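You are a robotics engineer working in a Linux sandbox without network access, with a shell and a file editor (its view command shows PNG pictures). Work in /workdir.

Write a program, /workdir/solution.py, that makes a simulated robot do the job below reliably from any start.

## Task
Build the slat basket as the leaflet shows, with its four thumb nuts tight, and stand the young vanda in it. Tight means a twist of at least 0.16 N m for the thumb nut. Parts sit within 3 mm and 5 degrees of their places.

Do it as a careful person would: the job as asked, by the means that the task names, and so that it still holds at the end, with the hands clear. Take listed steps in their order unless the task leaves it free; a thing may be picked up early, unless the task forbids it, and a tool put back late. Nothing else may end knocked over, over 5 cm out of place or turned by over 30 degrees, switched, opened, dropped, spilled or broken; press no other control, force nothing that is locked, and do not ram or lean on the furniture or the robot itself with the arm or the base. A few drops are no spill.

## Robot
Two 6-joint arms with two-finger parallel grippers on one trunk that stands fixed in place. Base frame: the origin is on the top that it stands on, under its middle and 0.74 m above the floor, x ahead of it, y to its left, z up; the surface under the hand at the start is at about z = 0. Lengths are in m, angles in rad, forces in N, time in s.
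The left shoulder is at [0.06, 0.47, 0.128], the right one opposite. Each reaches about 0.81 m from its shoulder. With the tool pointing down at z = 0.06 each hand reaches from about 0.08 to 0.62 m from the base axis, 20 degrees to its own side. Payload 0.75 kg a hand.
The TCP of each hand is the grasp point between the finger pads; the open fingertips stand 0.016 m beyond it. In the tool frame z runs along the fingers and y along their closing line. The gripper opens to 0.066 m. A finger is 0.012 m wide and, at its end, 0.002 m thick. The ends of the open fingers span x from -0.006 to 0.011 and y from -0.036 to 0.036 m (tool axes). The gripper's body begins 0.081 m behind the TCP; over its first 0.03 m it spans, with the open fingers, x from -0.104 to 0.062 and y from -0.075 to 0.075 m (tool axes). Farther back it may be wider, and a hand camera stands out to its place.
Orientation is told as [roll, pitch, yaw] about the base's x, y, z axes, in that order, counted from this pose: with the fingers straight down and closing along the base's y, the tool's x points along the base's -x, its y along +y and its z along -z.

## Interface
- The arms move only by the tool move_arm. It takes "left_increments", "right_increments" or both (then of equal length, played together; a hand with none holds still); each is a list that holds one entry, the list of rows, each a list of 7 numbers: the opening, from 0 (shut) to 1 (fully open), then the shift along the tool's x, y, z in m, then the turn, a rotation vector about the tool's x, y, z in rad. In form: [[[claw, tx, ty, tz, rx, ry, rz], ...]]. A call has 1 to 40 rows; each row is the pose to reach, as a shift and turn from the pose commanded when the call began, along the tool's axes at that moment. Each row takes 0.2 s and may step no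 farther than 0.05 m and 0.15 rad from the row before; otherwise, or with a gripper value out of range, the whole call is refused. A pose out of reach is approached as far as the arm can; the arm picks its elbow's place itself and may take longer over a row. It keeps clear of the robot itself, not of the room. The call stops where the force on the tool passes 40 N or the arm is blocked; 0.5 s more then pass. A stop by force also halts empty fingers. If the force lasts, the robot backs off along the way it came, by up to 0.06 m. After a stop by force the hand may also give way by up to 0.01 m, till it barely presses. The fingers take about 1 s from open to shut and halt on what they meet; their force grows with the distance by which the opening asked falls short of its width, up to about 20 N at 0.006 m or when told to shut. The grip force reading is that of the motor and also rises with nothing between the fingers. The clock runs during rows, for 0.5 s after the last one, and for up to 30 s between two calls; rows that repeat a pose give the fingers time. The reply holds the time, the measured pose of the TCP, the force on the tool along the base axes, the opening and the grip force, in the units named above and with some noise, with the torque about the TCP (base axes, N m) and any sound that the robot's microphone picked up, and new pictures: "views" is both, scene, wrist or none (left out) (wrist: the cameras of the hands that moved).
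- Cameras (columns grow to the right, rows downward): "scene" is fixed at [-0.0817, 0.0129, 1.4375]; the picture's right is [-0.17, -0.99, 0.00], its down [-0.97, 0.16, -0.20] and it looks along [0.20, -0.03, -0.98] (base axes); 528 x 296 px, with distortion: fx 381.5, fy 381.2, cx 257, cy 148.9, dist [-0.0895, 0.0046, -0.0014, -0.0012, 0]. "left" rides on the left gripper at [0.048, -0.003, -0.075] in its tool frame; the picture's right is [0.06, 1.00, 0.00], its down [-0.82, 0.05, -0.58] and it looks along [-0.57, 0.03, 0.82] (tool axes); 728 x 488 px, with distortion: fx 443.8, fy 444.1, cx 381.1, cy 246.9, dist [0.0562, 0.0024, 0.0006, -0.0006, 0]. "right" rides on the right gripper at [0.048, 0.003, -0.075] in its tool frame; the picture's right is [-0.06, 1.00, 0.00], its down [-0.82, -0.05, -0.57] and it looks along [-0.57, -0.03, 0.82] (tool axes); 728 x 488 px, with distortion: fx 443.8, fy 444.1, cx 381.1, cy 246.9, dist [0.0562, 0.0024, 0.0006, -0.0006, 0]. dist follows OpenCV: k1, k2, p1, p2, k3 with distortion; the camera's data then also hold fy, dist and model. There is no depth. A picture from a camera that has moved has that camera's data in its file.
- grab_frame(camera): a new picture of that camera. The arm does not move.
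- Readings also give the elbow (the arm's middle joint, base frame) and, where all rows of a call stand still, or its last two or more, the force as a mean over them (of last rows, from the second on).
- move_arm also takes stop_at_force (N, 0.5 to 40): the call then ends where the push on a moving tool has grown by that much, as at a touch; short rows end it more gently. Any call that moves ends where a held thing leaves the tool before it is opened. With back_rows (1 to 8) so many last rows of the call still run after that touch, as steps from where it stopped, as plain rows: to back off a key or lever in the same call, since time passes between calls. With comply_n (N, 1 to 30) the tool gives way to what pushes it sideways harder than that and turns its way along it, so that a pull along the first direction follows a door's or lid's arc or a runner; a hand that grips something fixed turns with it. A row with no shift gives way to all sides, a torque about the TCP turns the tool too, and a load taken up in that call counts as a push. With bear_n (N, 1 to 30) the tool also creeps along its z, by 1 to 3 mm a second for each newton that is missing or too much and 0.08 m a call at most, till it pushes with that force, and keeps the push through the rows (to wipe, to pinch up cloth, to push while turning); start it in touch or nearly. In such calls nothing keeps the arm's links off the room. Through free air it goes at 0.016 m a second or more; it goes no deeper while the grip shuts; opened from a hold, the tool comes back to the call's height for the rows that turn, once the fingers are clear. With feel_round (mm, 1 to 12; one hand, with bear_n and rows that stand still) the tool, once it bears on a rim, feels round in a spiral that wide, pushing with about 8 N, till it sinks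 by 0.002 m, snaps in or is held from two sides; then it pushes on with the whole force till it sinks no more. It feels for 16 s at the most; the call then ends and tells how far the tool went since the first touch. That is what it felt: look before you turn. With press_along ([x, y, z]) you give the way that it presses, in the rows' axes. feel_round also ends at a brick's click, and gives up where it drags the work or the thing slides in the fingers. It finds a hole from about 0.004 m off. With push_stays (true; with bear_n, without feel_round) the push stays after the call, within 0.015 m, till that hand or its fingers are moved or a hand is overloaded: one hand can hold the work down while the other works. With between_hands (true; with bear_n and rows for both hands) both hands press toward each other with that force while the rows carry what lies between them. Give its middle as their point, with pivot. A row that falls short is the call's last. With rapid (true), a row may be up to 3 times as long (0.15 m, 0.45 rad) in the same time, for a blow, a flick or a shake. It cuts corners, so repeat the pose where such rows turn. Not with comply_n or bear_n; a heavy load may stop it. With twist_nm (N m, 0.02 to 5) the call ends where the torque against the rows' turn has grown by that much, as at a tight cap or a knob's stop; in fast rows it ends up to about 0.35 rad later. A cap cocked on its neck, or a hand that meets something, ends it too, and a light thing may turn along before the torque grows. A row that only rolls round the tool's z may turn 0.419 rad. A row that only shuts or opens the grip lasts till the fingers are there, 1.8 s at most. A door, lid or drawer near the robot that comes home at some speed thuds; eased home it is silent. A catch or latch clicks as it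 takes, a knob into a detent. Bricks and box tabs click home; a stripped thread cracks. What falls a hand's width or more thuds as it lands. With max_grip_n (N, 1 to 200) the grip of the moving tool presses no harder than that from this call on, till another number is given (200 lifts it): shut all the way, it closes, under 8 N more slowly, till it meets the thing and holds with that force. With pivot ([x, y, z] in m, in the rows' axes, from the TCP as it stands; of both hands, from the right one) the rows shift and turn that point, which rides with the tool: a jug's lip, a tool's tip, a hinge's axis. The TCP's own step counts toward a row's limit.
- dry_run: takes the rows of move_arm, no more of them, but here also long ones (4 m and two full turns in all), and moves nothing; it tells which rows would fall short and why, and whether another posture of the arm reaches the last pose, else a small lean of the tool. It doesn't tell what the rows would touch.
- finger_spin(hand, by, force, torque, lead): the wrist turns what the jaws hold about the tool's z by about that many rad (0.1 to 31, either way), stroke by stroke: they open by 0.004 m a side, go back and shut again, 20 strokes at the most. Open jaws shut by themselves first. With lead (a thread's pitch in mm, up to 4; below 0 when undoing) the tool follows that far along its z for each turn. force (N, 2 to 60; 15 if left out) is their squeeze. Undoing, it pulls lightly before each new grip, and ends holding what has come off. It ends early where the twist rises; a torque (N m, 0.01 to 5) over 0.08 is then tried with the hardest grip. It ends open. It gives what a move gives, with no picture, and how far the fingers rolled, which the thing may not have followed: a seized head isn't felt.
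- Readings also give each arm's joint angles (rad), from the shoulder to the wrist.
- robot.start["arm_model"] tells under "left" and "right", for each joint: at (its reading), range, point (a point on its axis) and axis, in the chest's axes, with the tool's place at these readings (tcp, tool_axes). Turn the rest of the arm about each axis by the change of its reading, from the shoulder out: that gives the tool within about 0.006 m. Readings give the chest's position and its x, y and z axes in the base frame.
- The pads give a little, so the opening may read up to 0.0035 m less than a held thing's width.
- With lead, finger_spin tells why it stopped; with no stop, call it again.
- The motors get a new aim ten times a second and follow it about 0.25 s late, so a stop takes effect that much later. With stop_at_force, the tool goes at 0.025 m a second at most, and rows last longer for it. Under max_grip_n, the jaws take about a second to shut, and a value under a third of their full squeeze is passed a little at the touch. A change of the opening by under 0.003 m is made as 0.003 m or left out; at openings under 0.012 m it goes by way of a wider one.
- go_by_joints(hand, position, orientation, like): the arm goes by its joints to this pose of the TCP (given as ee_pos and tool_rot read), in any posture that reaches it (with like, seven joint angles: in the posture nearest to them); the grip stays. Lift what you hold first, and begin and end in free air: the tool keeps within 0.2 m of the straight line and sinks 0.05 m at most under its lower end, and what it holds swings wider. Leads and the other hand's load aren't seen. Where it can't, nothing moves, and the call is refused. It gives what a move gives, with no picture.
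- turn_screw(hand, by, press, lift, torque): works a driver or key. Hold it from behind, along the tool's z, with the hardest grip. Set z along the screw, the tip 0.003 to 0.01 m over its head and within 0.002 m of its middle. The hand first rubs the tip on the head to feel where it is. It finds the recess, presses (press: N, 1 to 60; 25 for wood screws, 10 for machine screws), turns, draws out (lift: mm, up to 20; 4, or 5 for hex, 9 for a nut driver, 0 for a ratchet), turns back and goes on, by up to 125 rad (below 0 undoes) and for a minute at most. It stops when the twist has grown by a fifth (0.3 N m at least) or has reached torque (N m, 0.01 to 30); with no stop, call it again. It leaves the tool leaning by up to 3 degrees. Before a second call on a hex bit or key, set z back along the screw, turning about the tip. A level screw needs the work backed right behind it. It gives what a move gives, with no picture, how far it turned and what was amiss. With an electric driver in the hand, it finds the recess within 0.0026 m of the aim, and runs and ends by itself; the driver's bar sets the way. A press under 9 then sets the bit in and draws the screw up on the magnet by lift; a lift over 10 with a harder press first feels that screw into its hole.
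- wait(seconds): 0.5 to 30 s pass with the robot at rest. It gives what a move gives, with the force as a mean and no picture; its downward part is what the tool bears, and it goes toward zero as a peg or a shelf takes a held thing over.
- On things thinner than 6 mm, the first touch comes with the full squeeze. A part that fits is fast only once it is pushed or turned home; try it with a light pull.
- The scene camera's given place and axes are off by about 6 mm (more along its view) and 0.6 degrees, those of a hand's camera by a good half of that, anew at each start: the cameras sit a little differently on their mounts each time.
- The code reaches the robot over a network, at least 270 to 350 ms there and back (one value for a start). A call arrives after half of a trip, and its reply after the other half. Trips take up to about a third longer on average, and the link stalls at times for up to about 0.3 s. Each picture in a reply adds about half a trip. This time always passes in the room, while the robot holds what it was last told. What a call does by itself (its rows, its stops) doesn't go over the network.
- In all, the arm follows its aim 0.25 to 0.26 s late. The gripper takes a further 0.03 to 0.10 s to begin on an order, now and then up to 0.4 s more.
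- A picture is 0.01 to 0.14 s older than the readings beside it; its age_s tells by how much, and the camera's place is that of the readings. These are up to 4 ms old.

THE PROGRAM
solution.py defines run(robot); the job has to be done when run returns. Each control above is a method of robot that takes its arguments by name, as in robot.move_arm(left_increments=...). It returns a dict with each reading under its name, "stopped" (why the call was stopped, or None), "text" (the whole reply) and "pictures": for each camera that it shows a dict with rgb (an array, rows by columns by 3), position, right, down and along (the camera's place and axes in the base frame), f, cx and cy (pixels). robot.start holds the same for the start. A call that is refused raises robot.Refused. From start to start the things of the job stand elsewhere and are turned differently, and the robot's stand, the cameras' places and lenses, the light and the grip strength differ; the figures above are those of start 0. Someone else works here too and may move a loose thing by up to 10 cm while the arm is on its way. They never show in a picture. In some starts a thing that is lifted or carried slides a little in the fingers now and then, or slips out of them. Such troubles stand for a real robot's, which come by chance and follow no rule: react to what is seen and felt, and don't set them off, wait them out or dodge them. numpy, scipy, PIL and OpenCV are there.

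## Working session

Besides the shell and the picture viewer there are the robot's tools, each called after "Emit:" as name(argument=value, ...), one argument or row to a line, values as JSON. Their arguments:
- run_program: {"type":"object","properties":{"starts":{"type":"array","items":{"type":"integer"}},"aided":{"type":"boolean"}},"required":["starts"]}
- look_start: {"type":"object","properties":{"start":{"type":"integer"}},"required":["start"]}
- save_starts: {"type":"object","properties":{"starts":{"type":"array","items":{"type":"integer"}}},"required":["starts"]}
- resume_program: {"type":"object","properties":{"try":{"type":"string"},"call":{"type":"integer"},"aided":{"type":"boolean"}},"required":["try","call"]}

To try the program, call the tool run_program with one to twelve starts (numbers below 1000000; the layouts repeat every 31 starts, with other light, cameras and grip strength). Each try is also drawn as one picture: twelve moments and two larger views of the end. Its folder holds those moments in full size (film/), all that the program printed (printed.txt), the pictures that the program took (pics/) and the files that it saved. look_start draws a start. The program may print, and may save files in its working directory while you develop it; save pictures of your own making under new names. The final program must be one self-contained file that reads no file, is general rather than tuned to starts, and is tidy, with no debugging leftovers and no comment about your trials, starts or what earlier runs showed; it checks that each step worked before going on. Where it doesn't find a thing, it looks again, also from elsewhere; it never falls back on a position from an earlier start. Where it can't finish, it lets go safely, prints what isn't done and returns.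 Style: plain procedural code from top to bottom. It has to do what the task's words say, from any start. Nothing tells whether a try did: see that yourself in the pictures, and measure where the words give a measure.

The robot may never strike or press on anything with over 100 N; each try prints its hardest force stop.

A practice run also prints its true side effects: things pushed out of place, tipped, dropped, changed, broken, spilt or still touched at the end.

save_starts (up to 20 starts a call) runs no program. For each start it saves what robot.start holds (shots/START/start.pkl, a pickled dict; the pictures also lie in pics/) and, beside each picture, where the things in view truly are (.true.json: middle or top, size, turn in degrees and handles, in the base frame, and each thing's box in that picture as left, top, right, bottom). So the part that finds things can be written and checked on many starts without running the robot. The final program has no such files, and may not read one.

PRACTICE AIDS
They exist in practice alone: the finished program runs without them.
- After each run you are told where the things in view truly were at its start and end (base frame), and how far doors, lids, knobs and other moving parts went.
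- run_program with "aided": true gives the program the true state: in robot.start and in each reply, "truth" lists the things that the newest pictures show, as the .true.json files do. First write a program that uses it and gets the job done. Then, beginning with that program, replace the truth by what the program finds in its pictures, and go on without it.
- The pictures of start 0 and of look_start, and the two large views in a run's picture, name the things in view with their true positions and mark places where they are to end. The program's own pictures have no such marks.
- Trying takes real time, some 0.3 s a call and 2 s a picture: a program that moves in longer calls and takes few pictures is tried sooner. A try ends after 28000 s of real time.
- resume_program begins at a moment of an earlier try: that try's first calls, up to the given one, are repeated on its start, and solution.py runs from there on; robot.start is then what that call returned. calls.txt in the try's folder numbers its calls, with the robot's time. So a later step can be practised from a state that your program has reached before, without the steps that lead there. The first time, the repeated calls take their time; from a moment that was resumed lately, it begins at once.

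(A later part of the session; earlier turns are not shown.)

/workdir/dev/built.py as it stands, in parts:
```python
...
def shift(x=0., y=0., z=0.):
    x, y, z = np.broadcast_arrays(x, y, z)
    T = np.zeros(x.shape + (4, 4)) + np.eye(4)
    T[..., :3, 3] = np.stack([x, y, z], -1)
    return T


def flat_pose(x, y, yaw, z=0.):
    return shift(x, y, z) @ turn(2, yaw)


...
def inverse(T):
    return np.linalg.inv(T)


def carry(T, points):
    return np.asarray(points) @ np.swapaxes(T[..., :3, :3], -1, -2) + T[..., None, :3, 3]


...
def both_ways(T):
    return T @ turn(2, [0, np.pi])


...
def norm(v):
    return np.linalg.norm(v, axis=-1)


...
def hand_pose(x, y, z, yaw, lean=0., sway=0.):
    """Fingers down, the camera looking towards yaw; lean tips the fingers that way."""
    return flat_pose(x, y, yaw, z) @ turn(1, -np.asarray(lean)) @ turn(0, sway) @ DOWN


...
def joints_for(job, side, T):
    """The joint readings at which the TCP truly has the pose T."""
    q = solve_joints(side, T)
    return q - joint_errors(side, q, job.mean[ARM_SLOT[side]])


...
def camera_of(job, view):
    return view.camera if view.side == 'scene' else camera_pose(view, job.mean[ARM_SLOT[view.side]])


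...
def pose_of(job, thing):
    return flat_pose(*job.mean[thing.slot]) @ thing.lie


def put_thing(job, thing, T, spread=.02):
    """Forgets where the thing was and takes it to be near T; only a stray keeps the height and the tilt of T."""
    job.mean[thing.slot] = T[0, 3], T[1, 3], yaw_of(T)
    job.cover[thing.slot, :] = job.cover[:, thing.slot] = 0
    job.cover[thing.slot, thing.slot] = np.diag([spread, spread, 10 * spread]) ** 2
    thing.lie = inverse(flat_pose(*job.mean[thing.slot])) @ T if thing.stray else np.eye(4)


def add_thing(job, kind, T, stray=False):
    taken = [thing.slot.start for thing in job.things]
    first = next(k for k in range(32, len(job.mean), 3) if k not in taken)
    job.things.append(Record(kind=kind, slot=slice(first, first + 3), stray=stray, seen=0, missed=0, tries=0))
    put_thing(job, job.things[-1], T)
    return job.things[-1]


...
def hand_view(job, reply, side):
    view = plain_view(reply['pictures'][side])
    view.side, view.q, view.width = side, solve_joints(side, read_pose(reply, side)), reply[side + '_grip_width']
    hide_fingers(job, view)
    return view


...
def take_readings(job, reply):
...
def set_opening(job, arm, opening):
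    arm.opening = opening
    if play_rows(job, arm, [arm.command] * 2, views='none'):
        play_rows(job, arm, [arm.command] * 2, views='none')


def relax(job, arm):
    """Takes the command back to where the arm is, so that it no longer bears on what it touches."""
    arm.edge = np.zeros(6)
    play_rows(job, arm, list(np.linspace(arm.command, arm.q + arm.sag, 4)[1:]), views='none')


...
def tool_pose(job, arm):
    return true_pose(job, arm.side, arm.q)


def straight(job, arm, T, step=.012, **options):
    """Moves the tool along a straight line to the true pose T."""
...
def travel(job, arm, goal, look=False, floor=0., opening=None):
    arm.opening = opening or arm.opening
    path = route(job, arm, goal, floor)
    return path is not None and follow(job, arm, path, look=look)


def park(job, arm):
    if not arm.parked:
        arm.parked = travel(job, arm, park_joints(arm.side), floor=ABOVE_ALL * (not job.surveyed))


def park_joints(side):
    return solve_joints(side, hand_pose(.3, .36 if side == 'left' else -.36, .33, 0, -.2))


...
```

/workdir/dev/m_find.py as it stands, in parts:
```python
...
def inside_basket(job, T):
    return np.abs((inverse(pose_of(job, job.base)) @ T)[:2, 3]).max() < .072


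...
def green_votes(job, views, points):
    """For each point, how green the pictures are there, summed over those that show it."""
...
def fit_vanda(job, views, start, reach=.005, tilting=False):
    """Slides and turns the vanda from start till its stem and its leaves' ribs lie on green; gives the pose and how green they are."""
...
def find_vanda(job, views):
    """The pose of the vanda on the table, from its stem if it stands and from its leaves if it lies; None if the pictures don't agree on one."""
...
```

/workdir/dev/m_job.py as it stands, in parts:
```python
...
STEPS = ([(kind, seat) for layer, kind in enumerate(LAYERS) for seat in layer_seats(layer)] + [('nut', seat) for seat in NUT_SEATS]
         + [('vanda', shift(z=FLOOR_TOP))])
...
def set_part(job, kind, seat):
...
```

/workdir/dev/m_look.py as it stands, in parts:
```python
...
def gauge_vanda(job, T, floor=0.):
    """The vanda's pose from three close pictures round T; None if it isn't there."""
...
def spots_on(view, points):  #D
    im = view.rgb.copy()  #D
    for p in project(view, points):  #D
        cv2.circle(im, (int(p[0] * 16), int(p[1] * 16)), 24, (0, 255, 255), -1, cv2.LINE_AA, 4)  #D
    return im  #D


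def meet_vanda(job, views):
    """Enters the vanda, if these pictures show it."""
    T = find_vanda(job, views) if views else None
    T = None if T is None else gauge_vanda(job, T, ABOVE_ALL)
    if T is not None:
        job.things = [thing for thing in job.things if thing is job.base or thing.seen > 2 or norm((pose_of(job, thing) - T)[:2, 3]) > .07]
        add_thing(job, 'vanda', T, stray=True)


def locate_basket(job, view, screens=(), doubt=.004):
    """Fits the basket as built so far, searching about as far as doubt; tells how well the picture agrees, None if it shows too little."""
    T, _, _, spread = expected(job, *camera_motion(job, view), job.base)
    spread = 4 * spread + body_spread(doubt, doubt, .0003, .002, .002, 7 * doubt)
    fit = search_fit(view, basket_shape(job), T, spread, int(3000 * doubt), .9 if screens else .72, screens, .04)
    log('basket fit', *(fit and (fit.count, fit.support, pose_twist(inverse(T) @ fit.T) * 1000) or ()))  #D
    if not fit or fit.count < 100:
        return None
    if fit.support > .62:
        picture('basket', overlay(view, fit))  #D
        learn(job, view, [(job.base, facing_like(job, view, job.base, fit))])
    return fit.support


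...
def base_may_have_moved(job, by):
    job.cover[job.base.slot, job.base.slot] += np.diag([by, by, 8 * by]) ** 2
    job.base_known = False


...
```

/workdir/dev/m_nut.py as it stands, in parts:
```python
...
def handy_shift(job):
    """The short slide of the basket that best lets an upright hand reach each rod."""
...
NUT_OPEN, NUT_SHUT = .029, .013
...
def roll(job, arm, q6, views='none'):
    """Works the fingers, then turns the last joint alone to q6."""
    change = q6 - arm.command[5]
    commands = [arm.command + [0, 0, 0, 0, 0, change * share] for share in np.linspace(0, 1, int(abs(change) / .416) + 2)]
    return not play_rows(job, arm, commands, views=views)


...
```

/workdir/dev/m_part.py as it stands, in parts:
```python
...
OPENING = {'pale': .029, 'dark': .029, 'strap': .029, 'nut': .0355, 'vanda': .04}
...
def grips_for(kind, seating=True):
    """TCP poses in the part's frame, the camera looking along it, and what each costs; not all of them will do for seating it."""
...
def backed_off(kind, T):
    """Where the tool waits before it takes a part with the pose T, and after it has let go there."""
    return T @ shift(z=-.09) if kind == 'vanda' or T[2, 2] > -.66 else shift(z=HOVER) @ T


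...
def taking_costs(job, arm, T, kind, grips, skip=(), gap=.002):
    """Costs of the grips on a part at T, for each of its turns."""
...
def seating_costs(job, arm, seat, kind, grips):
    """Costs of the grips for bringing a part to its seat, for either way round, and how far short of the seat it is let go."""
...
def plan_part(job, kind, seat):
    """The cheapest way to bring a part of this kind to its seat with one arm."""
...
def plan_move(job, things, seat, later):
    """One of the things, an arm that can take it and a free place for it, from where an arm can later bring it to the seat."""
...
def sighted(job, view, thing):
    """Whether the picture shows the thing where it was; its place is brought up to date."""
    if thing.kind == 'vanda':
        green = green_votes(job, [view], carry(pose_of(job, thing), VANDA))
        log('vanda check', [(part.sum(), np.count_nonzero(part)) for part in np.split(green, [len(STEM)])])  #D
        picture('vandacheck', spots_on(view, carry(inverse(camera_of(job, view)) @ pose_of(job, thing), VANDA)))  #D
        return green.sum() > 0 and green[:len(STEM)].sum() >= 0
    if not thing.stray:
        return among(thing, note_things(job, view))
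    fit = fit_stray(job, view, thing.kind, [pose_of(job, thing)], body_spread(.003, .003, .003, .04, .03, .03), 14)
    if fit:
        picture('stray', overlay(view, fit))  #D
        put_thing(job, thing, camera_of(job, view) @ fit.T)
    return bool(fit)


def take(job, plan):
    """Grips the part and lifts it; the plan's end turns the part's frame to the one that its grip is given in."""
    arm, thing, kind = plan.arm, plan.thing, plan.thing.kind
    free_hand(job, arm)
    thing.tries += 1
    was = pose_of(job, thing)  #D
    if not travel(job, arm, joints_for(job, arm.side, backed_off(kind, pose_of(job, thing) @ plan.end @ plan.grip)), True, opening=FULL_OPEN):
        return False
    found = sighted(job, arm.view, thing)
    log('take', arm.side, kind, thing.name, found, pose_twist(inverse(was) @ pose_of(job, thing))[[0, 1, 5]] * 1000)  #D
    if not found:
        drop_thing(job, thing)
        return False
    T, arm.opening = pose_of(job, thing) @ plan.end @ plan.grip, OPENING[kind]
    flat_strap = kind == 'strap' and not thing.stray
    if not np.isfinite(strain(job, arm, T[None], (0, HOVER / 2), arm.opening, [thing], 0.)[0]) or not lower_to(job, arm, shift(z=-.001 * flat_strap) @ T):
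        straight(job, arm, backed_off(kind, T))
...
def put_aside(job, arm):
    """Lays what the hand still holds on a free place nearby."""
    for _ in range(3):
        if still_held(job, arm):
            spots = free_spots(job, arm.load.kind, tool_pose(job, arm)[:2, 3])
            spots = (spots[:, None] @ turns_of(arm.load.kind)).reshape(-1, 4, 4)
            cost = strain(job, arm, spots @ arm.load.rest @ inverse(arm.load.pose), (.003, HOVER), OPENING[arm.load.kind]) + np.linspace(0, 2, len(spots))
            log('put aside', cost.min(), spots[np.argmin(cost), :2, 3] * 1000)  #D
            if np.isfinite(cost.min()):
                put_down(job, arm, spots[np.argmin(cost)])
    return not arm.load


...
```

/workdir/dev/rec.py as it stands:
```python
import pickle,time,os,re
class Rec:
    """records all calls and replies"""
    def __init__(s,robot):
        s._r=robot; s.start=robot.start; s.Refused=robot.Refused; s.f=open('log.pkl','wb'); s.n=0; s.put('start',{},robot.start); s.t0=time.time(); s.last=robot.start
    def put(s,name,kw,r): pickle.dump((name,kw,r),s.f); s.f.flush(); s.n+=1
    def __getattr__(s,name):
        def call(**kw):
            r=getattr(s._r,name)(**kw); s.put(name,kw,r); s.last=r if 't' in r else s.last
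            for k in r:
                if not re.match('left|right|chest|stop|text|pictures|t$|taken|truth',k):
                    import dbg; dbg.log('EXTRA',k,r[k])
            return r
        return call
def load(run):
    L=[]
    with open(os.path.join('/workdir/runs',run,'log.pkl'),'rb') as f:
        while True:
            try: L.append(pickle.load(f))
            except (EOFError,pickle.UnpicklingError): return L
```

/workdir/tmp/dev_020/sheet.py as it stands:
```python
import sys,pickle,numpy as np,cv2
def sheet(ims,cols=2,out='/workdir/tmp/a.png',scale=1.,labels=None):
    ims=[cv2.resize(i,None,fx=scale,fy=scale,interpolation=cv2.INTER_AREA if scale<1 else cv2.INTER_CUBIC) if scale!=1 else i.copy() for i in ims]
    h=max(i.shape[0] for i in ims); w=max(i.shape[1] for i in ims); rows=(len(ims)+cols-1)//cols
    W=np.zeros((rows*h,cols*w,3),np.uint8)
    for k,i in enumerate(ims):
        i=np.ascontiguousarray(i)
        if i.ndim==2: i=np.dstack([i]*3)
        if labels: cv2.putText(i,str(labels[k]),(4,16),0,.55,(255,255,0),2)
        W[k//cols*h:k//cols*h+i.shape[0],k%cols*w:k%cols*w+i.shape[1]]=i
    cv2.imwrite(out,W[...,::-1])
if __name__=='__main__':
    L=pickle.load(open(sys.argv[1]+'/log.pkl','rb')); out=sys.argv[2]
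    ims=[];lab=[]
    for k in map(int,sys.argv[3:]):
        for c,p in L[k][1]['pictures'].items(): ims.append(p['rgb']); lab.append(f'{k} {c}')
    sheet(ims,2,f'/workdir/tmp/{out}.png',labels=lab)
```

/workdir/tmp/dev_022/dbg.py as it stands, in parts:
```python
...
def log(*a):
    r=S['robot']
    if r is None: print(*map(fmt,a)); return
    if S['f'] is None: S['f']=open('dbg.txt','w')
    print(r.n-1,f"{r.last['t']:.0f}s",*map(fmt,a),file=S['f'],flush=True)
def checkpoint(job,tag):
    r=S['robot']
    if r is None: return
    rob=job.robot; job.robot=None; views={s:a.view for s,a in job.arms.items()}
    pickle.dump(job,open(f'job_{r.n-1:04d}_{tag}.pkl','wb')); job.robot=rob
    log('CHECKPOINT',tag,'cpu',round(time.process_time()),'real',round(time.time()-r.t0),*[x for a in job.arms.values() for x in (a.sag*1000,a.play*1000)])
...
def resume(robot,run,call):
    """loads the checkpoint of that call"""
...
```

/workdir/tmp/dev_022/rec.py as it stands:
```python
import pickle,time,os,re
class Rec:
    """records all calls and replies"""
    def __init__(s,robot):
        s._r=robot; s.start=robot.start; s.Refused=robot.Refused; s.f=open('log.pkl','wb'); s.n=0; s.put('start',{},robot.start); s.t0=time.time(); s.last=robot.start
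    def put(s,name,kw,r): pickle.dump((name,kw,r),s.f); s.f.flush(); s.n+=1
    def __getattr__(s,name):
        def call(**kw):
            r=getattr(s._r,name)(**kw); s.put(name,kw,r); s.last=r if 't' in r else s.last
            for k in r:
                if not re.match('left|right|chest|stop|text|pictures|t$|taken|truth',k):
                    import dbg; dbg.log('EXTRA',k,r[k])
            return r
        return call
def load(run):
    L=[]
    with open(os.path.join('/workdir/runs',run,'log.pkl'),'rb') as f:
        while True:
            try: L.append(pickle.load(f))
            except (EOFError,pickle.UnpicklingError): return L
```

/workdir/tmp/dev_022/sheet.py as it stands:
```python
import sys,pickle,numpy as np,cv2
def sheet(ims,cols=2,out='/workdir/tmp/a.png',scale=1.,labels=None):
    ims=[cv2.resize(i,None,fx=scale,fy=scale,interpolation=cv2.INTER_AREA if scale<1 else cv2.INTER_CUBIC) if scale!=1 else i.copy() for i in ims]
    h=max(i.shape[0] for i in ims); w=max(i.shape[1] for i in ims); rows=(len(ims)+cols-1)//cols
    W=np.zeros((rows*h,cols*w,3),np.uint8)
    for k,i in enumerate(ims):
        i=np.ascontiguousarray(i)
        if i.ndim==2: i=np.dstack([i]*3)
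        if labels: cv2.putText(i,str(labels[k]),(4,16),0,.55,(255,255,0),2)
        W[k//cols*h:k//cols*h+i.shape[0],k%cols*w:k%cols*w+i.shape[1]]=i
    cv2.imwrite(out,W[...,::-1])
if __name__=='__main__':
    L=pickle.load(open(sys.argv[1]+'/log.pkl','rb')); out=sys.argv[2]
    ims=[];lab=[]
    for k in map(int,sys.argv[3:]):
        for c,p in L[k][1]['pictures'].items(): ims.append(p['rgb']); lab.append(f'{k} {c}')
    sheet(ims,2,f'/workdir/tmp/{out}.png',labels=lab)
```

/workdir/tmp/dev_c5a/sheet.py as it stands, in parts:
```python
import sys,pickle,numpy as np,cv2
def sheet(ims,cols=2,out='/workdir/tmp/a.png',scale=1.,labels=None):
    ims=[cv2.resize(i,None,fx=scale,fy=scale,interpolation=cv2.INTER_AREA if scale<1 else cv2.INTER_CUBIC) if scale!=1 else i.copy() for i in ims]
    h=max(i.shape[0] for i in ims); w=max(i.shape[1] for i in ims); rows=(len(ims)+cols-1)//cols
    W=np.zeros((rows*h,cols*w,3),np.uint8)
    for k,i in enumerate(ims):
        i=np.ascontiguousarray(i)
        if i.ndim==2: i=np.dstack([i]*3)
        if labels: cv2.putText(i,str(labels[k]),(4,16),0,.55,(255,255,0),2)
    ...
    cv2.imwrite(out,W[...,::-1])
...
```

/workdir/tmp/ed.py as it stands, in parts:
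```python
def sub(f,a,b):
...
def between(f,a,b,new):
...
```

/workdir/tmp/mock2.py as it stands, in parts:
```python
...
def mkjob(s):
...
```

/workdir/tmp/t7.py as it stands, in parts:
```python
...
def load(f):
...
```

```bash
cd /workdir && cat tmp/ed.py; cat dev/m_est.py | sed -n 1,169p; cat tmp/mock2.py
```

```text
def sub(f,a,b):
    s=open(f).read(); assert s.count(a)==1,(f,a,s.count(a)); open(f,'w').write(s.replace(a,b))
def between(f,a,b,new):
    s=open(f).read(); i=s.index(a); j=s.index(b,i) if b else len(s); open(f,'w').write(s[:i]+new+s[j:])
F,L,P,N,J,M,R,PL,E,SH=['/workdir/dev/m_%s.py'%n for n in 'find look part nut job move rods plan est shape'.split()]
from m_shape import *

# ---------------------------------------------------------------- what is known: the arms' errors and the things' places
# One Gaussian holds, for each arm, six joint offsets, four flex gains and the camera's mount, then x, y and yaw of each thing.

ARM_SPREAD = np.array([.02, .02, .02, .03, .04, .04] + [.02, .02, .05, .05] + [.002, .002, .004, .005, .005, .005])
ARM_SLOT = {'left': slice(0, 16), 'right': slice(16, 32)}
SLOTS = 48
PICTURE_SPREAD = np.diag(np.array([.0003] * 3 + [.0012] * 3) ** 2)
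FIT_SPREAD = np.diag(np.array([.00015] * 3 + [.01, .003, .001]) ** 2)


def new_belief():
    return np.zeros(32 + 3 * SLOTS), np.diag(np.r_[ARM_SPREAD, ARM_SPREAD, np.ones(3 * SLOTS)] ** 2)


def gravity_loads(side, q):
    """Rough gravity torques on the second to the fifth joint."""
    shoulder, elbow, wrist, tcp = arm_frames(side, q)
    masses = [elbow[..., :3, 3], wrist[..., :3, 3], (wrist[..., :3, 3] + tcp[..., :3, 3]) / 2]
    joints = [(shoulder, 1, masses), (elbow, 1, masses[1:]), (elbow @ shift(z=FOREARM), 2, masses[2:]), (wrist, 1, masses[2:])]
    return np.stack([sum((np.cross(m - T[..., :3, 3], [0, 0, -1]) * T[..., :3, axis]).sum(-1) for m in loads) / len(loads) for T, axis, loads in joints], -1)


def joint_errors(side, q, errors):
    flex = gravity_loads(side, q) * errors[..., 6:10]
    return errors[..., :6] + np.concatenate([0 * flex[..., :1], flex, 0 * flex[..., :1]], -1)


def true_pose(job, side, q):
    return forward(side, q + joint_errors(side, q, job.mean[ARM_SLOT[side]]))


def joints_for(job, side, T):
    """The joint readings at which the TCP truly has the pose T."""
    q = solve_joints(side, T)
    return q - joint_errors(side, q, job.mean[ARM_SLOT[side]])


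def camera_mount(side, errors):
    return MOUNT[side] @ twist_pose(errors[10:])


def camera_pose(view, errors):
    return forward(view.side, view.q + joint_errors(view.side, view.q, errors)) @ camera_mount(view.side, errors)


def camera_of(job, view):
    return view.camera if view.side == 'scene' else camera_pose(view, job.mean[ARM_SLOT[view.side]])


def adjoint(T):
    A = np.zeros((6, 6))
    A[:3, :3] = A[3:, 3:] = T[:3, :3]
    A[:3, 3:] = np.cross(T[:3, 3], T[:3, :3].T).T
    return A


def camera_motion(job, view):
    """The camera's pose and its twist, in its own frame, for a change of each entry of the belief."""
    errors = job.mean[ARM_SLOT[view.side]]
    camera = camera_pose(view, errors)
    J = np.zeros((6, len(job.mean)))
    J[:, ARM_SLOT[view.side]] = np.array([pose_twist(inverse(camera) @ camera_pose(view, errors + d)) for d in np.eye(16) * 1e-6]).T * 1e6
    return camera, J


def pose_of(job, thing):
    return flat_pose(*job.mean[thing.slot]) @ thing.lie


def put_thing(job, thing, T, spread=.02):
    """Forgets where the thing was and takes it to be near T; only a stray keeps the height and the tilt of T."""
    job.mean[thing.slot] = T[0, 3], T[1, 3], yaw_of(T)
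    job.cover[thing.slot, :] = job.cover[:, thing.slot] = 0
    job.cover[thing.slot, thing.slot] = np.diag([spread, spread, 10 * spread]) ** 2
    thing.lie = inverse(flat_pose(*job.mean[thing.slot])) @ T if thing.stray else np.eye(4)


def add_thing(job, kind, T, stray=False):
    taken = [thing.slot.start for thing in job.things]
    first = next(k for k in range(32, len(job.mean), 3) if k not in taken)
    job.things.append(Record(kind=kind, slot=slice(first, first + 3), stray=stray, seen=0, missed=0, tries=0))
    job.things[-1].name, job.names = job.names, job.names + 1  #D
    put_thing(job, job.things[-1], T)
    return job.things[-1]


def among(thing, things):
    return any(thing is other for other in things)


def drop_thing(job, thing):
    job.last_place[thing.kind] = pose_of(job, thing)[:2, 3]
    job.things = [other for other in job.things if other is not thing]


def expected(job, camera, motion, thing):
    """The thing's pose in the camera's frame, how it depends on the belief and on the picture's own error, and its covariance."""
    B = pose_of(job, thing)
    T = inverse(camera) @ B
    A = adjoint(inverse(T))
    J = -A @ motion
    J[:2, thing.slot.start:thing.slot.start + 2] = B[:2, :2].T
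    J[5, thing.slot.start + 2] = 1
    return T, J, A, J @ job.cover @ J.T + A @ PICTURE_SPREAD @ A.T + FIT_SPREAD


def absorb(job, J, miss, noise):
    PJ = job.cover @ J.T
    gain = np.linalg.solve(J @ PJ + noise, PJ.T).T
    job.mean += gain @ miss
    job.cover -= gain @ PJ.T
    job.cover = (job.cover + job.cover.T) / 2


def surprise(fit, T, spread):
    miss = fit.offset - pose_twist(inverse(fit.T) @ T)
    return miss, miss @ np.linalg.solve(spread + fit.cover, miss)


def learn(job, view, sightings):
    """Updates the belief from the things fitted in one picture; a thing far from where it was expected has been moved."""
    camera, motion = camera_motion(job, view)
    rows = []
    for thing, fit in sightings:
        for _ in range(2):
            T, J, A, spread = expected(job, camera, motion, thing)
            miss, size = surprise(fit, T, spread)
            if size < 30:
                rows.append((J, miss, A, fit.cover + FIT_SPREAD))
                break
            put_thing(job, thing, camera @ fit.T)
        thing.seen, thing.missed = thing.seen + 1, 0
    if rows:
        J, miss, A, noise = zip(*rows)
        absorb(job, np.vstack(J), np.concatenate(miss), block_diag(*noise) + np.vstack(A) @ PICTURE_SPREAD @ np.vstack(A).T)


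def learn_mount(job, view):
    """The fingers' outline tells how the camera sits on the hand."""
    slot = np.arange(len(job.mean))[ARM_SLOT[view.side]][10:]
    mount = MOUNT[view.side] @ twist_pose(job.mean[slot])
    A = adjoint(mount)
    bare = Record(**{**vars(view), 'masked': np.zeros_like(view.masked)})
    fit = fit_edges(bare, finger_shape(view.width), inverse(mount), A @ np.diag(ARM_SPREAD[10:] ** 2) @ A.T, reach=36)
    if fit and fit.support > .8:
        J = np.zeros((6, len(job.mean)))
        J[:, slot] = -A
        absorb(job, J, surprise(fit, inverse(mount), np.eye(6))[0], 2 * fit.cover + np.diag([.0003] * 3 + [.006] * 3) ** 2)
        return True
    return False


def hand_view(job, reply, side):
    view = plain_view(reply['pictures'][side])
    view.side, view.q, view.width = side, solve_joints(side, read_pose(reply, side)), reply[side + '_grip_width']
    hide_fingers(job, view)
    return view


def hide_fingers(job, view):
    view.masked = finger_mask(view, camera_mount(view.side, job.mean[ARM_SLOT[view.side]]), view.width)


def scene_view(picture):
    view = plain_view(picture)
    view.side, view.camera = 'scene', given_camera(picture)
    return view
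# planner over all layouts: perfect kinematics, places from the saved truth
import sys; sys.path.insert(0,'/workdir/dev')
import json,pickle,time,m_job,m_part,m_look,m_move,m_nut,m_find,m_rods; from m_job import *
for m in (m_job,m_part,m_look,m_move,m_nut,m_find,m_rods): m.log=lambda *a:None
K={'dark slat':'dark','pale slat':'pale','hanger strap':'strap','young vanda':'vanda','thumb nut':'nut'}
def mkjob(s):
    st=pickle.load(open(f'/workdir/shots/{s}/start.pkl','rb'))
    job=Record(arms={side:new_arm(side) for side in SIDES},things=[],placed=[],grey={},last_place={},surveyed=True,base_known=True,stuck=False,vanda_tries=0,dice=np.random.default_rng(1),names=0,t=0)
    job.mean,job.cover=new_belief(); sc=scene_view(st['pictures']['scene']); job.grey['scene']=table_grey(job,[sc])
    seen=[]
    for c in ['scene','left','right']:
        for t in json.load(open(f'/workdir/shots/{s}/pics/000_{c}.true.json'))['things']:
            if t['centre'] not in [u['centre'] for u in seen]: seen.append(t)
    g=[g for g in base_guesses(job,sc) if abs(g[0,3]-.353)<.035]
    if not g: return None
    g=g[0]; g[0,3]=.355
    job.base=add_thing(job,'base',g); job.room=shift(*g[:2,3]); job.leaflet=np.array([.188,0]); job.leaflet_balls=leaflet_balls(job.room@shift(*job.leaflet))
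    for t in seen: add_thing(job,K[t['name']],flat_pose(*t['centre'][:2],np.radians(t['yaw'])))
    for sd,a in job.arms.items(): a.q=park_joints(sd); a.command=a.q+a.sag; a.parked=True
    return job
def fake_rows(job,arm,commands,*a,**o):
    arm.command=commands[-1]; arm.q=arm.command-arm.sag-arm.edge*arm.play; arm.parked=False; job.t+=.2*len(commands)+.9; return None
m_move.play_rows=fake_rows
def fake_move(job,things,seat,later):
    p=plan_move(job,things,seat,later) if things else None
    if p: out.append(f'M{p.thing.kind}{"" if later is job else "C"}:{p.arm.side[0]}{p.cost:.1f}'); put_thing(job,p.thing,p.spot)
    elif things: out.append(f'NOMOVE{"" if later is job else "C"} '+str([(t.kind,(job.mean[t.slot]*1000).round()) for t in things]))
    return bool(p)
m_job.move_part=fake_move
if __name__=='__main__':
  for s in map(int,sys.argv[1:]):
    job=mkjob(s); t0=time.time(); out=[]
    if job is None: print(s,'no base'); continue
    b0=(job.mean[job.base.slot]*1000).round()
    while len(job.placed)<19:
        n=len(job.placed)
        if n in (0,2,4,6): clear_corners(job)
        if n==12:
            sl=handy_shift(job); put_thing(job,job.base,sl@pose_of(job,job.base)); out.append(f'slide{(sl[:2,3]*1000).round()}')
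        kind,seat=next_step(job)
        things=[t for t in job.things if t.kind==kind]
        if not things: add_thing(job,kind,free_spots(job,kind)[0]); things=job.things[-1:]; out.append('+')
        p=plan_part(job,kind,seat)
        if p is None and fake_move(job,things,seat,job): p=plan_part(job,kind,seat)
        if p is None: out.append(f'FAIL{n}'); drop_thing(job,things[0]); job.placed.append((kind,seat)); continue
        arm=p.arm; free_hand(job,arm); ok=travel(job,arm,joints_for(job,arm.side,backed_off(kind,pose_of(job,p.thing)@p.end@p.grip)),opening=FULL_OPEN)
        drop_thing(job,p.thing); arm.load=Record(kind=kind,pose=inverse(p.grip)); arm.opening=0; arm.width=.016
        if kind=='vanda':
            straight(job,arm,shift(z=HOVER)@pose_of(job,p.thing)@p.end@p.grip); q=joints_for(job,arm.side,shift(z=.095)@pose_of(job,job.base)@p.seat@p.grip)
        else: q=seat_joints(job,arm,p.seat,ROD_TOP); q[1]-=.028
        ok2=travel(job,arm,q); arm.load=None; ok3=True
        if kind=='nut':
            arm.q=joints_for(job,arm.side,shift(z=.006)@pose_of(job,job.base)@p.seat@p.grip); h=other_arm(job,arm); ok3=0
            for _ in range(4):
                sp=plan_press(job,h,arm,seat)
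                if sp is not None and travel(job,h,joints_for(job,h.side,shift(z=.03)@pose_of(job,job.base)@sp),opening=.0001): ok3=True; break
            arm.q=joints_for(job,arm.side,shift(z=.036)@pose_of(job,job.base)@p.seat@p.grip)
        job.placed.append((kind,seat))
        if not(ok and ok2 and ok3) or p.cost>5: out.append(f"{n}:{arm.side[0]}{p.cost:.1f}{'' if ok and ok2 and ok3 else (ok,ok2,ok3)}")
    print(s,b0,*out,'cpu',round(time.time()-t0),flush=True)
```

```bash
cd /workdir && cat > tmp/e1.py <<'EOF'
import sys; sys.path.insert(0,'/workdir/tmp')
from ed import *
between(P,"        z, yaw, lean = (a.ravel() for a in np.meshgrid([.1, .125]","    if kind == 'nut':\n        lean = leans[:1",
"""        lean = np.arange(-.75, .91, .15)
        return hand_pose(0., 0., .138, 0., lean) @ shift(x=-.002), 2 * np.abs(lean)
""")
EOF
python3 tmp/e1.py; cat > tmp/t34.py <<'EOF'
import sys; sys.path.insert(0,'/workdir/tmp')
from mock2 import *
for s in range(31):
    job=mkjob(s)
    if job is None: print(s,'nobase'); continue
    job.things=[t for t in job.things if t.kind in('base','vanda')]; job.placed=STEPS[:18]
    put_thing(job,job.base,handy_shift(job)@pose_of(job,job.base))
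    v=[t for t in job.things if t.kind=='vanda']
    if not v: 
        grips,extra=grips_for('vanda')
        print(s,'novanda',[seating_costs(job,a,STEPS[18][1],'vanda',grips)[0].min().round(1) for a in job.arms.values()]); continue
    p=plan_part(job,*STEPS[18]); grips,extra=grips_for('vanda')
    print(s,(job.mean[job.base.slot]*1000).round(),(job.mean[v[0].slot]*1000).round(),p and (p.arm.side,p.cost.round(1),p.grip[:3,2].round(1)),
      [taking_costs(job,a,pose_of(job,v[0]),'vanda',grips,v).min().round(1) for a in job.arms.values()],[seating_costs(job,a,STEPS[18][1],'vanda',grips)[0].min().round(1) for a in job.arms.values()],
      p is None and (lambda m: m and (m.arm.side,m.cost,m.spot[:2,3]))(plan_move(job,v,STEPS[18][1],job)))
EOF
OMP_NUM_THREADS=1 python3 tmp/t34.py 2>&1 | sed 's/np.float64//g'
```

```text
0 [345.  13.  35.] [  295.  -412. -1187.] ('right', (1.5), array([-0.7,  0. , -0.7])) [(inf), (0.0)] [(0.0), (0.0)] False
1 [345.  16.  35.] [  486.  -393. -2775.] ('right', (2.5), array([ 0.6,  0. , -0.8])) [(inf), (0.0)] [(0.0), (0.0)] False
2 [355.  -8. -35.] [ 536. -375. 1676.] ('right', (1.9), array([-0.6,  0. , -0.8])) [(inf), (0.0)] [(0.0), (0.0)] False
3 [350. 104.  35.] [ 574. -287. 1274.] None [(inf), (0.0)] [(0.0), (inf)] ('right', (0.8999999999999997), array([0.1, 0. ]))
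4 [340.  96.  35.] [ 514. -281. -942.] None [(inf), (0.0)] [(0.0), (inf)] ('right', (0.449727156855525), array([ 0.2, -0. ]))
5 [340. -96. -35.] [  408.  -485. -1588.] ('right', (0.8), array([-0.1,  0. , -1. ])) [(inf), (0.0)] [(inf), (0.0)] False
6 nobase
7 [340. -34. 105.] [ 476. -452. 1117.] ('right', (1.3), array([-0.3,  0. , -1. ])) [(inf), (0.0)] [(1.0), (0.0)] False
8 [345.  16.  35.] [ 578. -329. 1484.] ('right', (1.5), array([-0.7,  0. , -0.7])) [(inf), (0.0)] [(0.0), (0.0)] False
9 [330. -90.  35.] [  516.  -436. -2391.] ('right', (0.8), array([-0.1,  0. , -1. ])) [(inf), (0.0)] [(inf), (0.0)] False
10 [345.  13.  35.] [ 487. -375. -646.] ('right', (1.5), array([-0.7,  0. , -0.7])) [(inf), (0.0)] [(0.0), (0.0)] False
11 [355.  -7.  35.] [ 444. -317.    0.] ('right', (1.7), array([-0.6,  0. , -0.8])) [(inf), (0.0)] [(0.0), (0.0)] False
12 [345. 100.  35.] [ 473. -229.  192.] None [(inf), (0.0)] [(0.0), (inf)] ('right', (0.30034378709633436), array([ 0.2, -0. ]))
13 [355. 170. -35.] [ 559. -197.    0.] None [(inf), (0.0)] [(0.0), (inf)] ('right', (0.6742286762997098), array([0.2, 0. ]))
14 [345.  16.  35.] [ 529. -273.    0.] ('right', (1.8), array([ 0.7,  0. , -0.7])) [(inf), (0.0)] [(0.0), (0.0)] False
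15 [340. -96. -35.] [ 336. -470. -541.] ('right', (0.8), array([-0.1,  0. , -1. ])) [(inf), (0.0)] [(inf), (0.0)] False
16 [340. -97.  35.] [ 447. -445.  785.] ('right', (0.8), array([-0.1,  0. , -1. ])) [(inf), (0.0)] [(inf), (0.0)] False
17 [345.  21. -35.] [ 550. -369. -908.] ('right', (1.8), array([ 0.8,  0. , -0.6])) [(inf), (0.0)] [(0.0), (0.0)] False
18 [340.  97.  35.] [ 473. -287.   35.] None [(inf), (0.0)] [(0.0), (inf)] ('right', (0.30000000000000004), array([ 0.2, -0. ]))
19 [335.  23.  35.] [ 346. -395. 2635.] ('right', (1.5), array([-0.7,  0. , -0.7])) [(inf), (0.0)] [(0.0), (0.0)] False
20 [340.  26. -35.] [  323.  -366. -2566.] ('right', (2.8), array([ 0.8,  0. , -0.6])) [(inf), (0.0)] [(0.0), (0.0)] False
21 [345.  13.  35.] [  471.  -294. -3019.] ('right', (2.0), array([-0.6,  0. , -0.8])) [(inf), (0.0)] [(0.0), (0.0)] False
22 [335.  23.  35.] [ 469. -278. 3054.] ('right', (1.5), array([-0.7,  0. , -0.7])) [(inf), (0.0)] [(0.0), (0.0)] False
23 [350.  12.  35.] [ 554. -300.  593.] ('right', (2.0), array([ 0.6,  0. , -0.8])) [(inf), (0.0)] [(0.0), (0.0)] False
24 [340. -20. -35.] [ 555. -411. -157.] ('right', (1.7), array([ 0.6,  0. , -0.8])) [(inf), (0.0)] [(0.0), (0.0)] False
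25 [345.  21. -35.] [  485.  -351. -2391.] ('right', (2.1), array([ 0.8,  0. , -0.6])) [(inf), (0.0)] [(0.0), (0.0)] False
26 [335. -31.  35.] [ 537. -383.  105.] ('right', (1.4), array([ 0.4,  0. , -0.9])) [(inf), (0.0)] [(0.2), (0.0)] False
27 [355.  11. -35.] [ 471. -388.   70.] None [(inf), (0.0)] [(0.0), (0.0)] ('right', (1.2000000000000002), array([ 0.2, -0. ]))
28 [ 355. -127.   35.] [  329.  -530. -1536.] ('right', (0.8), array([-0.1,  0. , -1. ])) [(inf), (0.0)] [(inf), (0.0)] False
29 [355.  -4.  35.] [  423.  -405. -2007.] ('right', (1.7), array([-0.6,  0. , -0.8])) [(inf), (0.0)] [(0.0), (0.0)] False
30 nobase
```

```bash
cd /workdir && cat > tmp/t35.py <<'EOF'
import sys; sys.path.insert(0,'/workdir/dev')
from m_job import *
import pickle,rec
from sheet import sheet
job=pickle.load(open('/workdir/runs/024_start0/job_0458_a.pkl','rb'))
ims=[]
for run,calls,poses in (('024_start0',(401,404),[(291.5,-406.8,-66.94,0)]*2),('023_start0',(401,415,443,511,531),[(292.7,-408.9,-66.45,0),(312.9,-396.2,-70,0),(350.5,-385.1,-74.2,0),(448.8,-381.6,-98,0),(346.7,34.9,-1.66,28)])):
    L=rec.load(run)
    for c,p in zip(calls,poses):
        r=L[c-390][2]
        if 'right' not in r.get('pictures',{}): print('nopic',c); continue
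        v=hand_view(job,r,'right'); T=flat_pose(p[0]/1000,p[1]/1000,np.radians(p[2]),p[3]/1000)
        out=[]
        for d in (np.eye(4),shift(x=.01),shift(x=-.01),shift(y=.006),shift(x=.03),shift(y=.02)):
            F,g=fit_vanda(job,[v],T@d,.004)
            v0=max(green_votes(job,[v],carry(both_ways(T@d),VANDA)).mean(1))
            out.append((round(v0,2),round(g,2),((inverse(T)@F)[:2,3]*1000).round()))
        print(c,*out)
        ims.append(spots_on(v,carry(inverse(camera_of(job,v))@T,VANDA)))
sheet(ims,3,'/workdir/tmp/a.png',scale=.7)
EOF
python3 tmp/t35.py 2>&1 | sed 's/np.float64//g; s/array//g'
```

```text
nopic 401
nopic 404
401 ((0.09), (0.39), ([-12., -15.])) ((-0.38), (0.39), ([-12., -15.])) ((-0.26), (0.39), ([-1.,  5.])) ((-0.01), (0.41), ([0., 6.])) ((-0.5), (0.33), ([ 6., 10.])) ((-0.62), (0.36), ([ 4., 11.]))
415 ((0.72), (0.83), ([-6., -2.])) ((0.67), (0.83), ([-5., -2.])) ((0.7), (0.83), ([-6., -2.])) ((-0.03), (0.83), ([-5., -2.])) ((0.49), (0.77), ([ 3., -2.])) ((-1.0), (0.83), ([-6., -3.]))
443 ((0.8), (0.83), ([-0., -2.])) ((0.13), (0.83), ([-0., -2.])) ((0.31), (0.83), ([-0., -2.])) ((0.26), (0.83), ([-0., -2.])) ((-0.18), (0.8), ([-0., -3.])) ((-0.31), (0.83), ([-0., -2.]))
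511 ((0.5), (0.65), ([-0.,  3.])) ((-0.42), (0.65), ([-0.,  3.])) ((-0.39), (0.65), ([-0.,  3.])) ((0.56), (0.65), ([-0.,  3.])) ((-0.51), (0.4), ([ 4., -1.])) ((0.13), (0.65), ([-0.,  3.]))
nopic 531
```

View /workdir/tmp/a.png

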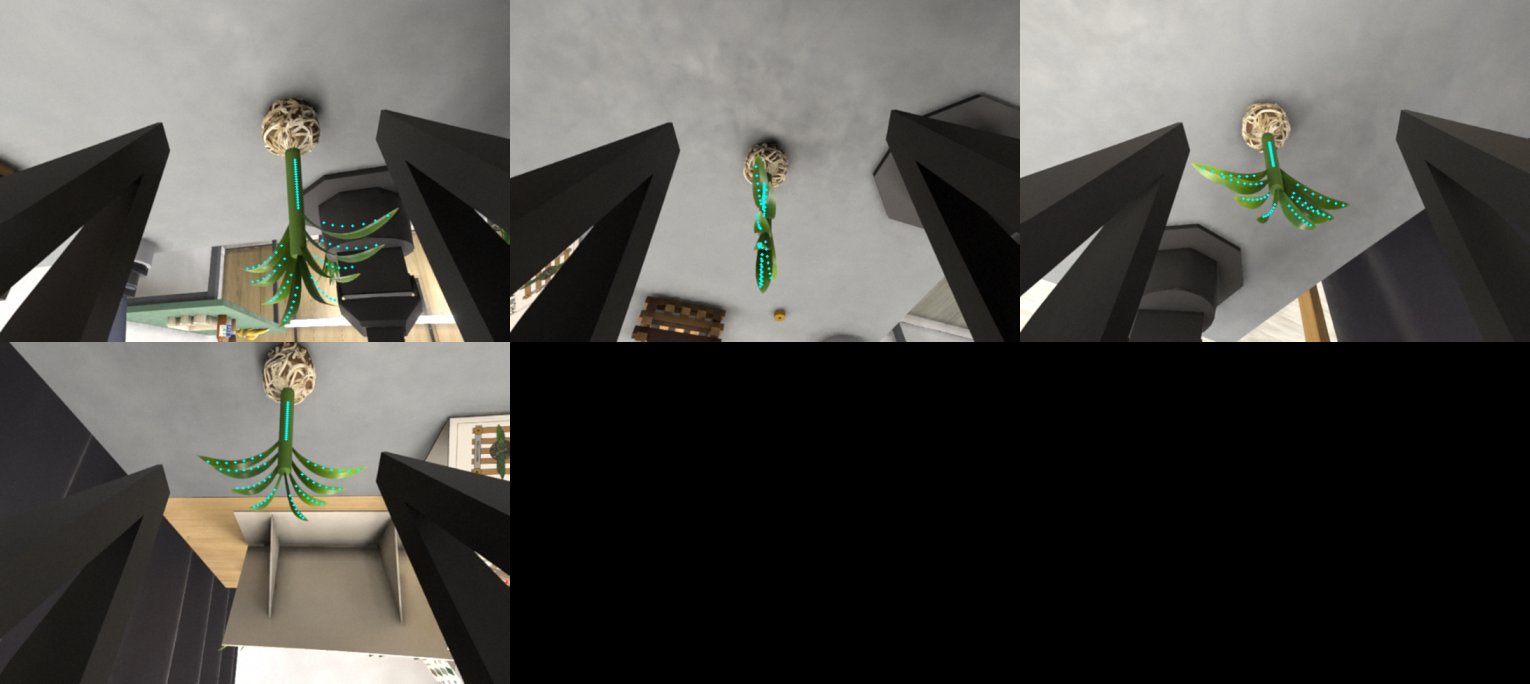

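```bash
cd /workdir && sed -i 's/L\[c-390\]/L[c-389]/' tmp/t35.py && python3 tmp/t35.py 2>&1 | sed 's/np.float64//g; s/array//g'
```

```text
401 ((0.81), (0.86), ([ 1., -2.])) ((0.68), (0.86), ([ 1., -3.])) ((0.75), (0.85), ([1., 2.])) ((0.63), (0.86), ([ 1., -2.])) ((0.53), (0.81), ([1., 3.])) ((-0.82), (0.85), ([2., 2.]))
404 ((0.85), (0.86), ([-0.,  1.])) ((0.65), (0.87), ([-0., -2.])) ((0.77), (0.87), ([-0., -2.])) ((0.63), (0.87), ([-0., -2.])) ((0.53), (0.57), ([26.,  1.])) ((-0.83), (0.87), ([-0., -2.]))
401 ((0.14), (0.68), ([-3.,  7.])) ((-0.44), (0.68), ([-3.,  7.])) ((-0.32), (0.68), ([-3.,  7.])) ((0.24), (0.68), ([-3.,  7.])) ((-0.38), (-0.26), ([46., -1.])) ((0.01), (0.68), ([-3.,  7.]))
415 ((0.33), (0.7), ([2., 5.])) ((-0.42), (0.7), ([2., 5.])) ((-0.43), (0.7), ([2., 5.])) ((0.61), (0.7), ([2., 5.])) ((-0.37), (-0.21), ([44.,  4.])) ((0.11), (0.7), ([2., 5.]))
443 ((0.53), (0.79), ([1., 4.])) ((-0.31), (0.79), ([1., 4.])) ((-0.05), (0.79), ([1., 4.])) ((0.72), (0.79), ([1., 4.])) ((-0.23), (-0.1), ([28., -5.])) ((0.14), (0.79), ([1., 4.]))
511 ((0.63), (0.77), ([-0., -5.])) ((0.46), (0.77), ([-0., -5.])) ((0.37), (0.77), ([-0., -5.])) ((0.45), (0.77), ([-0., -5.])) ((0.48), (0.57), ([29.,  3.])) ((0.05), (0.73), ([ 0., -5.]))
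531 ((-0.02), (0.3), ([11., 15.])) ((-0.07), (0.24), ([13., 16.])) ((-0.05), (0.1), ([-4., -4.])) ((-0.15), (0.32), ([12., 15.])) ((-0.16), (0.32), ([12., 15.])) ((0.04), (0.32), ([12., 15.]))
```

View /workdir/tmp/a.png

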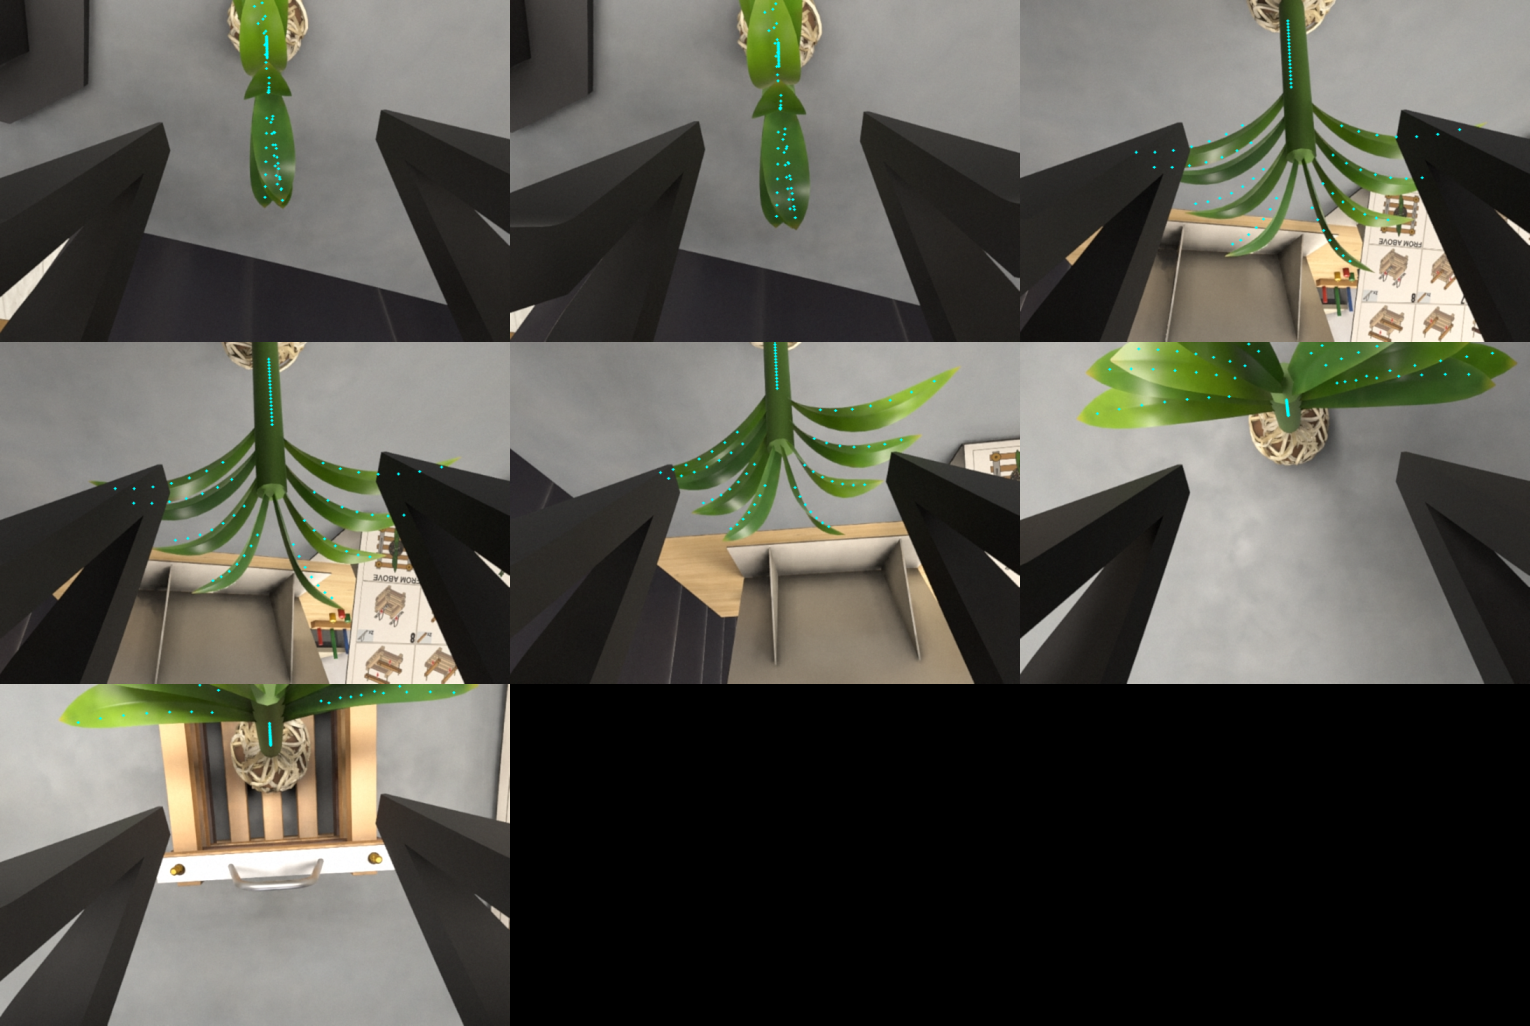

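```bash
cd /workdir && cat > tmp/e2.py <<'EOF'
import sys; sys.path.insert(0,'/workdir/tmp')
from ed import *
sub(P,"return green.sum() > 0 and green[:len(STEM)].sum() >= 0","return green.sum() > 0")
sub(P,"""    if not travel(job, arm, joints_for(job, arm.side, backed_off(kind, pose_of(job, thing) @ plan.end @ plan.grip)), True, opening=FULL_OPEN):
        return False
""","""    hover = joints_for(job, arm.side, backed_off(kind, pose_of(job, thing) @ plan.end @ plan.grip))
    if not travel(job, arm, hover, True, opening=FULL_OPEN):
        set_opening(job, arm, OPENING[kind])
        if not travel(job, arm, hover, True):
            return False
""")
sub(M,"""    if not arm.parked:
        arm.parked = travel(job, arm, park_joints(arm.side), floor=ABOVE_ALL * (not job.surveyed))
""","""    for _ in range(3):
        arm.parked = arm.parked or travel(job, arm, park_joints(arm.side), floor=ABOVE_ALL * (not job.surveyed))
""")
between(L,"def meet_vanda(job, views):","def locate_basket",'''def meet_vanda(job, views):
    """Enters the vanda, if these pictures show it, or if it stands in the basket where it was last."""
    inside = 'vanda' in job.last_place and inside_basket(job, shift(*job.last_place['vanda']))
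    T = gauge_vanda(job, pose_of(job, job.base) @ shift(z=FLOOR_TOP), ABOVE_ALL) if inside else None
    if T is None and views:
        T = find_vanda(job, views)
        T = None if T is None else gauge_vanda(job, T, ABOVE_ALL)
    if T is not None:
        job.things = [thing for thing in job.things if thing is job.base or thing.seen > 2 or norm((pose_of(job, thing) - T)[:2, 3]) > .07]
        add_thing(job, 'vanda', T, stray=True)


''')
sub('/workdir/dev/rec.py',"        def call(**kw):\n","        def call(**kw):\n            if time.time()-s.t0>LIMIT[0]: raise RuntimeError('real time limit')\n")
sub('/workdir/dev/rec.py',"class Rec:","LIMIT=[6000]\nclass Rec:")
EOF
python3 tmp/e2.py; cat > dev/lab.py <<'EOF'
from m_job import *
import dbg,exp,m_nut,m_move,rec
def truth(job,names=('nut','strap','vanda'),low=.06):
    T=job.robot.last.get('truth') or []
    T=T if isinstance(T,list) else T.get('things',[])
    return [(t['name'][:6],np.array(t['centre'])*1000,t['yaw'],t['tilt']) for t in T if any(n in t['name'] for n in names) and t['centre'][2]>low]
def run(robot):
    rec.LIMIT[0]=420
    job=dbg.resume(robot,'020_start0',389); take_readings(job,job.robot.start)
    for t in job.things:
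        if t.kind=='vanda': t.stray=True; van=t
    arm=job.arms['left']; middle=arm.q[5]-.88; holder=job.arms['right']
    arm.opening=NUT_OPEN; roll(job,arm,middle)
    relax(job,holder); straight(job,holder,shift(z=.04)@tool_pose(job,holder),.008,free=False)
    set_opening(job,arm,NUT_OPEN); straight(job,arm,shift(z=.03)@tool_pose(job,arm)); base_may_have_moved(job,.003)
    job.placed=STEPS[:15]; job.vanda_tries=-4
    old=m_nut.gauge_vanda
    def g(*a):
        T=old(*a); log('   truth',truth(job,('strap','vanda'))); return T
    m_nut.gauge_vanda=g
    ok=set_part(job,*STEPS[-1]); log('VANDA done',ok,truth(job))
    checkpoint(job,'b')
    for arm in job.arms.values(): put_aside(job,arm); park(job,arm)
EOF
```

```text
(no output)
```

Emit:
resume_program(
  try="020_start0",
  call=389,
  aided=true,
)

```text
start 0: the program ran to its end; ended at 1079 s after 46 calls; force stops 0; side effects: none; picture: runs/025_start0/film.png
truly, at the start (base frame, m): dark slat middle [0.456, -0.209, 0.007], turned -1.0 degrees; dark slat middle [0.429, -0.162, 0.007], turned -1.0 degrees; pale slat middle [0.45, 0.315, 0.007], turned 154.0 degrees; pale slat middle [0.275, 0.216, 0.007], turned 0.0 degrees; pale slat middle [0.337, -0.1, 0.007], turned -16.0 degrees; pale slat middle [0.263, -0.154, 0.007], turned -1.0 degrees; dark slat middle [0.447, 0.196, 0.007], turned -7.0 degrees; dark slat middle [0.221, 0.398, 0.007], turned -175.0 degrees; pale slat middle [0.107, 0.175, 0.007], turned 157.0 degrees; pale slat middle [0.23, -0.295, 0.007], turned 178.0 degrees; pale slat middle [0.214, -0.197, 0.007], turned -3.0 degrees; pale slat middle [0.24, 0.256, 0.007], turned 1.0 degrees; hanger strap middle [0.288, 0.316, 0.03], turned -8.0 degrees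; hanger strap middle [0.262, -0.249, 0.03], turned 175.0 degrees; young vanda middle [0.295, -0.412, 0.1], turned -68.0 degrees; thumb nut middle [0.375, 0.144, 0.006], turned -80.0 degrees
truly, at the end (base frame, m): dark slat middle [0.347, -0.038, 0.063], turned 1.0 degrees; dark slat middle [0.286, 0.021, 0.021], turned -89.0 degrees; pale slat middle [0.405, 0.023, 0.077], turned 91.0 degrees; pale slat middle [0.406, 0.022, 0.049], turned 91.0 degrees; pale slat middle [0.286, 0.021, 0.077], turned -89.0 degrees; pale slat middle [0.286, 0.02, 0.049], turned -89.0 degrees; dark slat middle [0.406, 0.022, 0.021], turned -89.0 degrees; dark slat middle [0.345, 0.082, 0.063], turned -179.0 degrees; pale slat middle [0.345, 0.081, 0.091], turned -179.0 degrees; pale slat middle [0.347, -0.038, 0.091], turned -179.0 degrees; pale slat middle [0.347, -0.039, 0.035], turned 1.0 degrees; pale slat middle [0.345, 0.081, 0.035], turned 1.0 degrees; hanger strap middle [0.346, 0.082, 0.128], turned 1.0 degrees; hanger strap middle [0.347, -0.039, 0.128], turned 1.0 degrees; young vanda middle [0.351, 0.022, 0.127], turned 1.0 degrees; thumb nut middle [0.375, 0.144, 0.006], turned -80.0 degrees
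```

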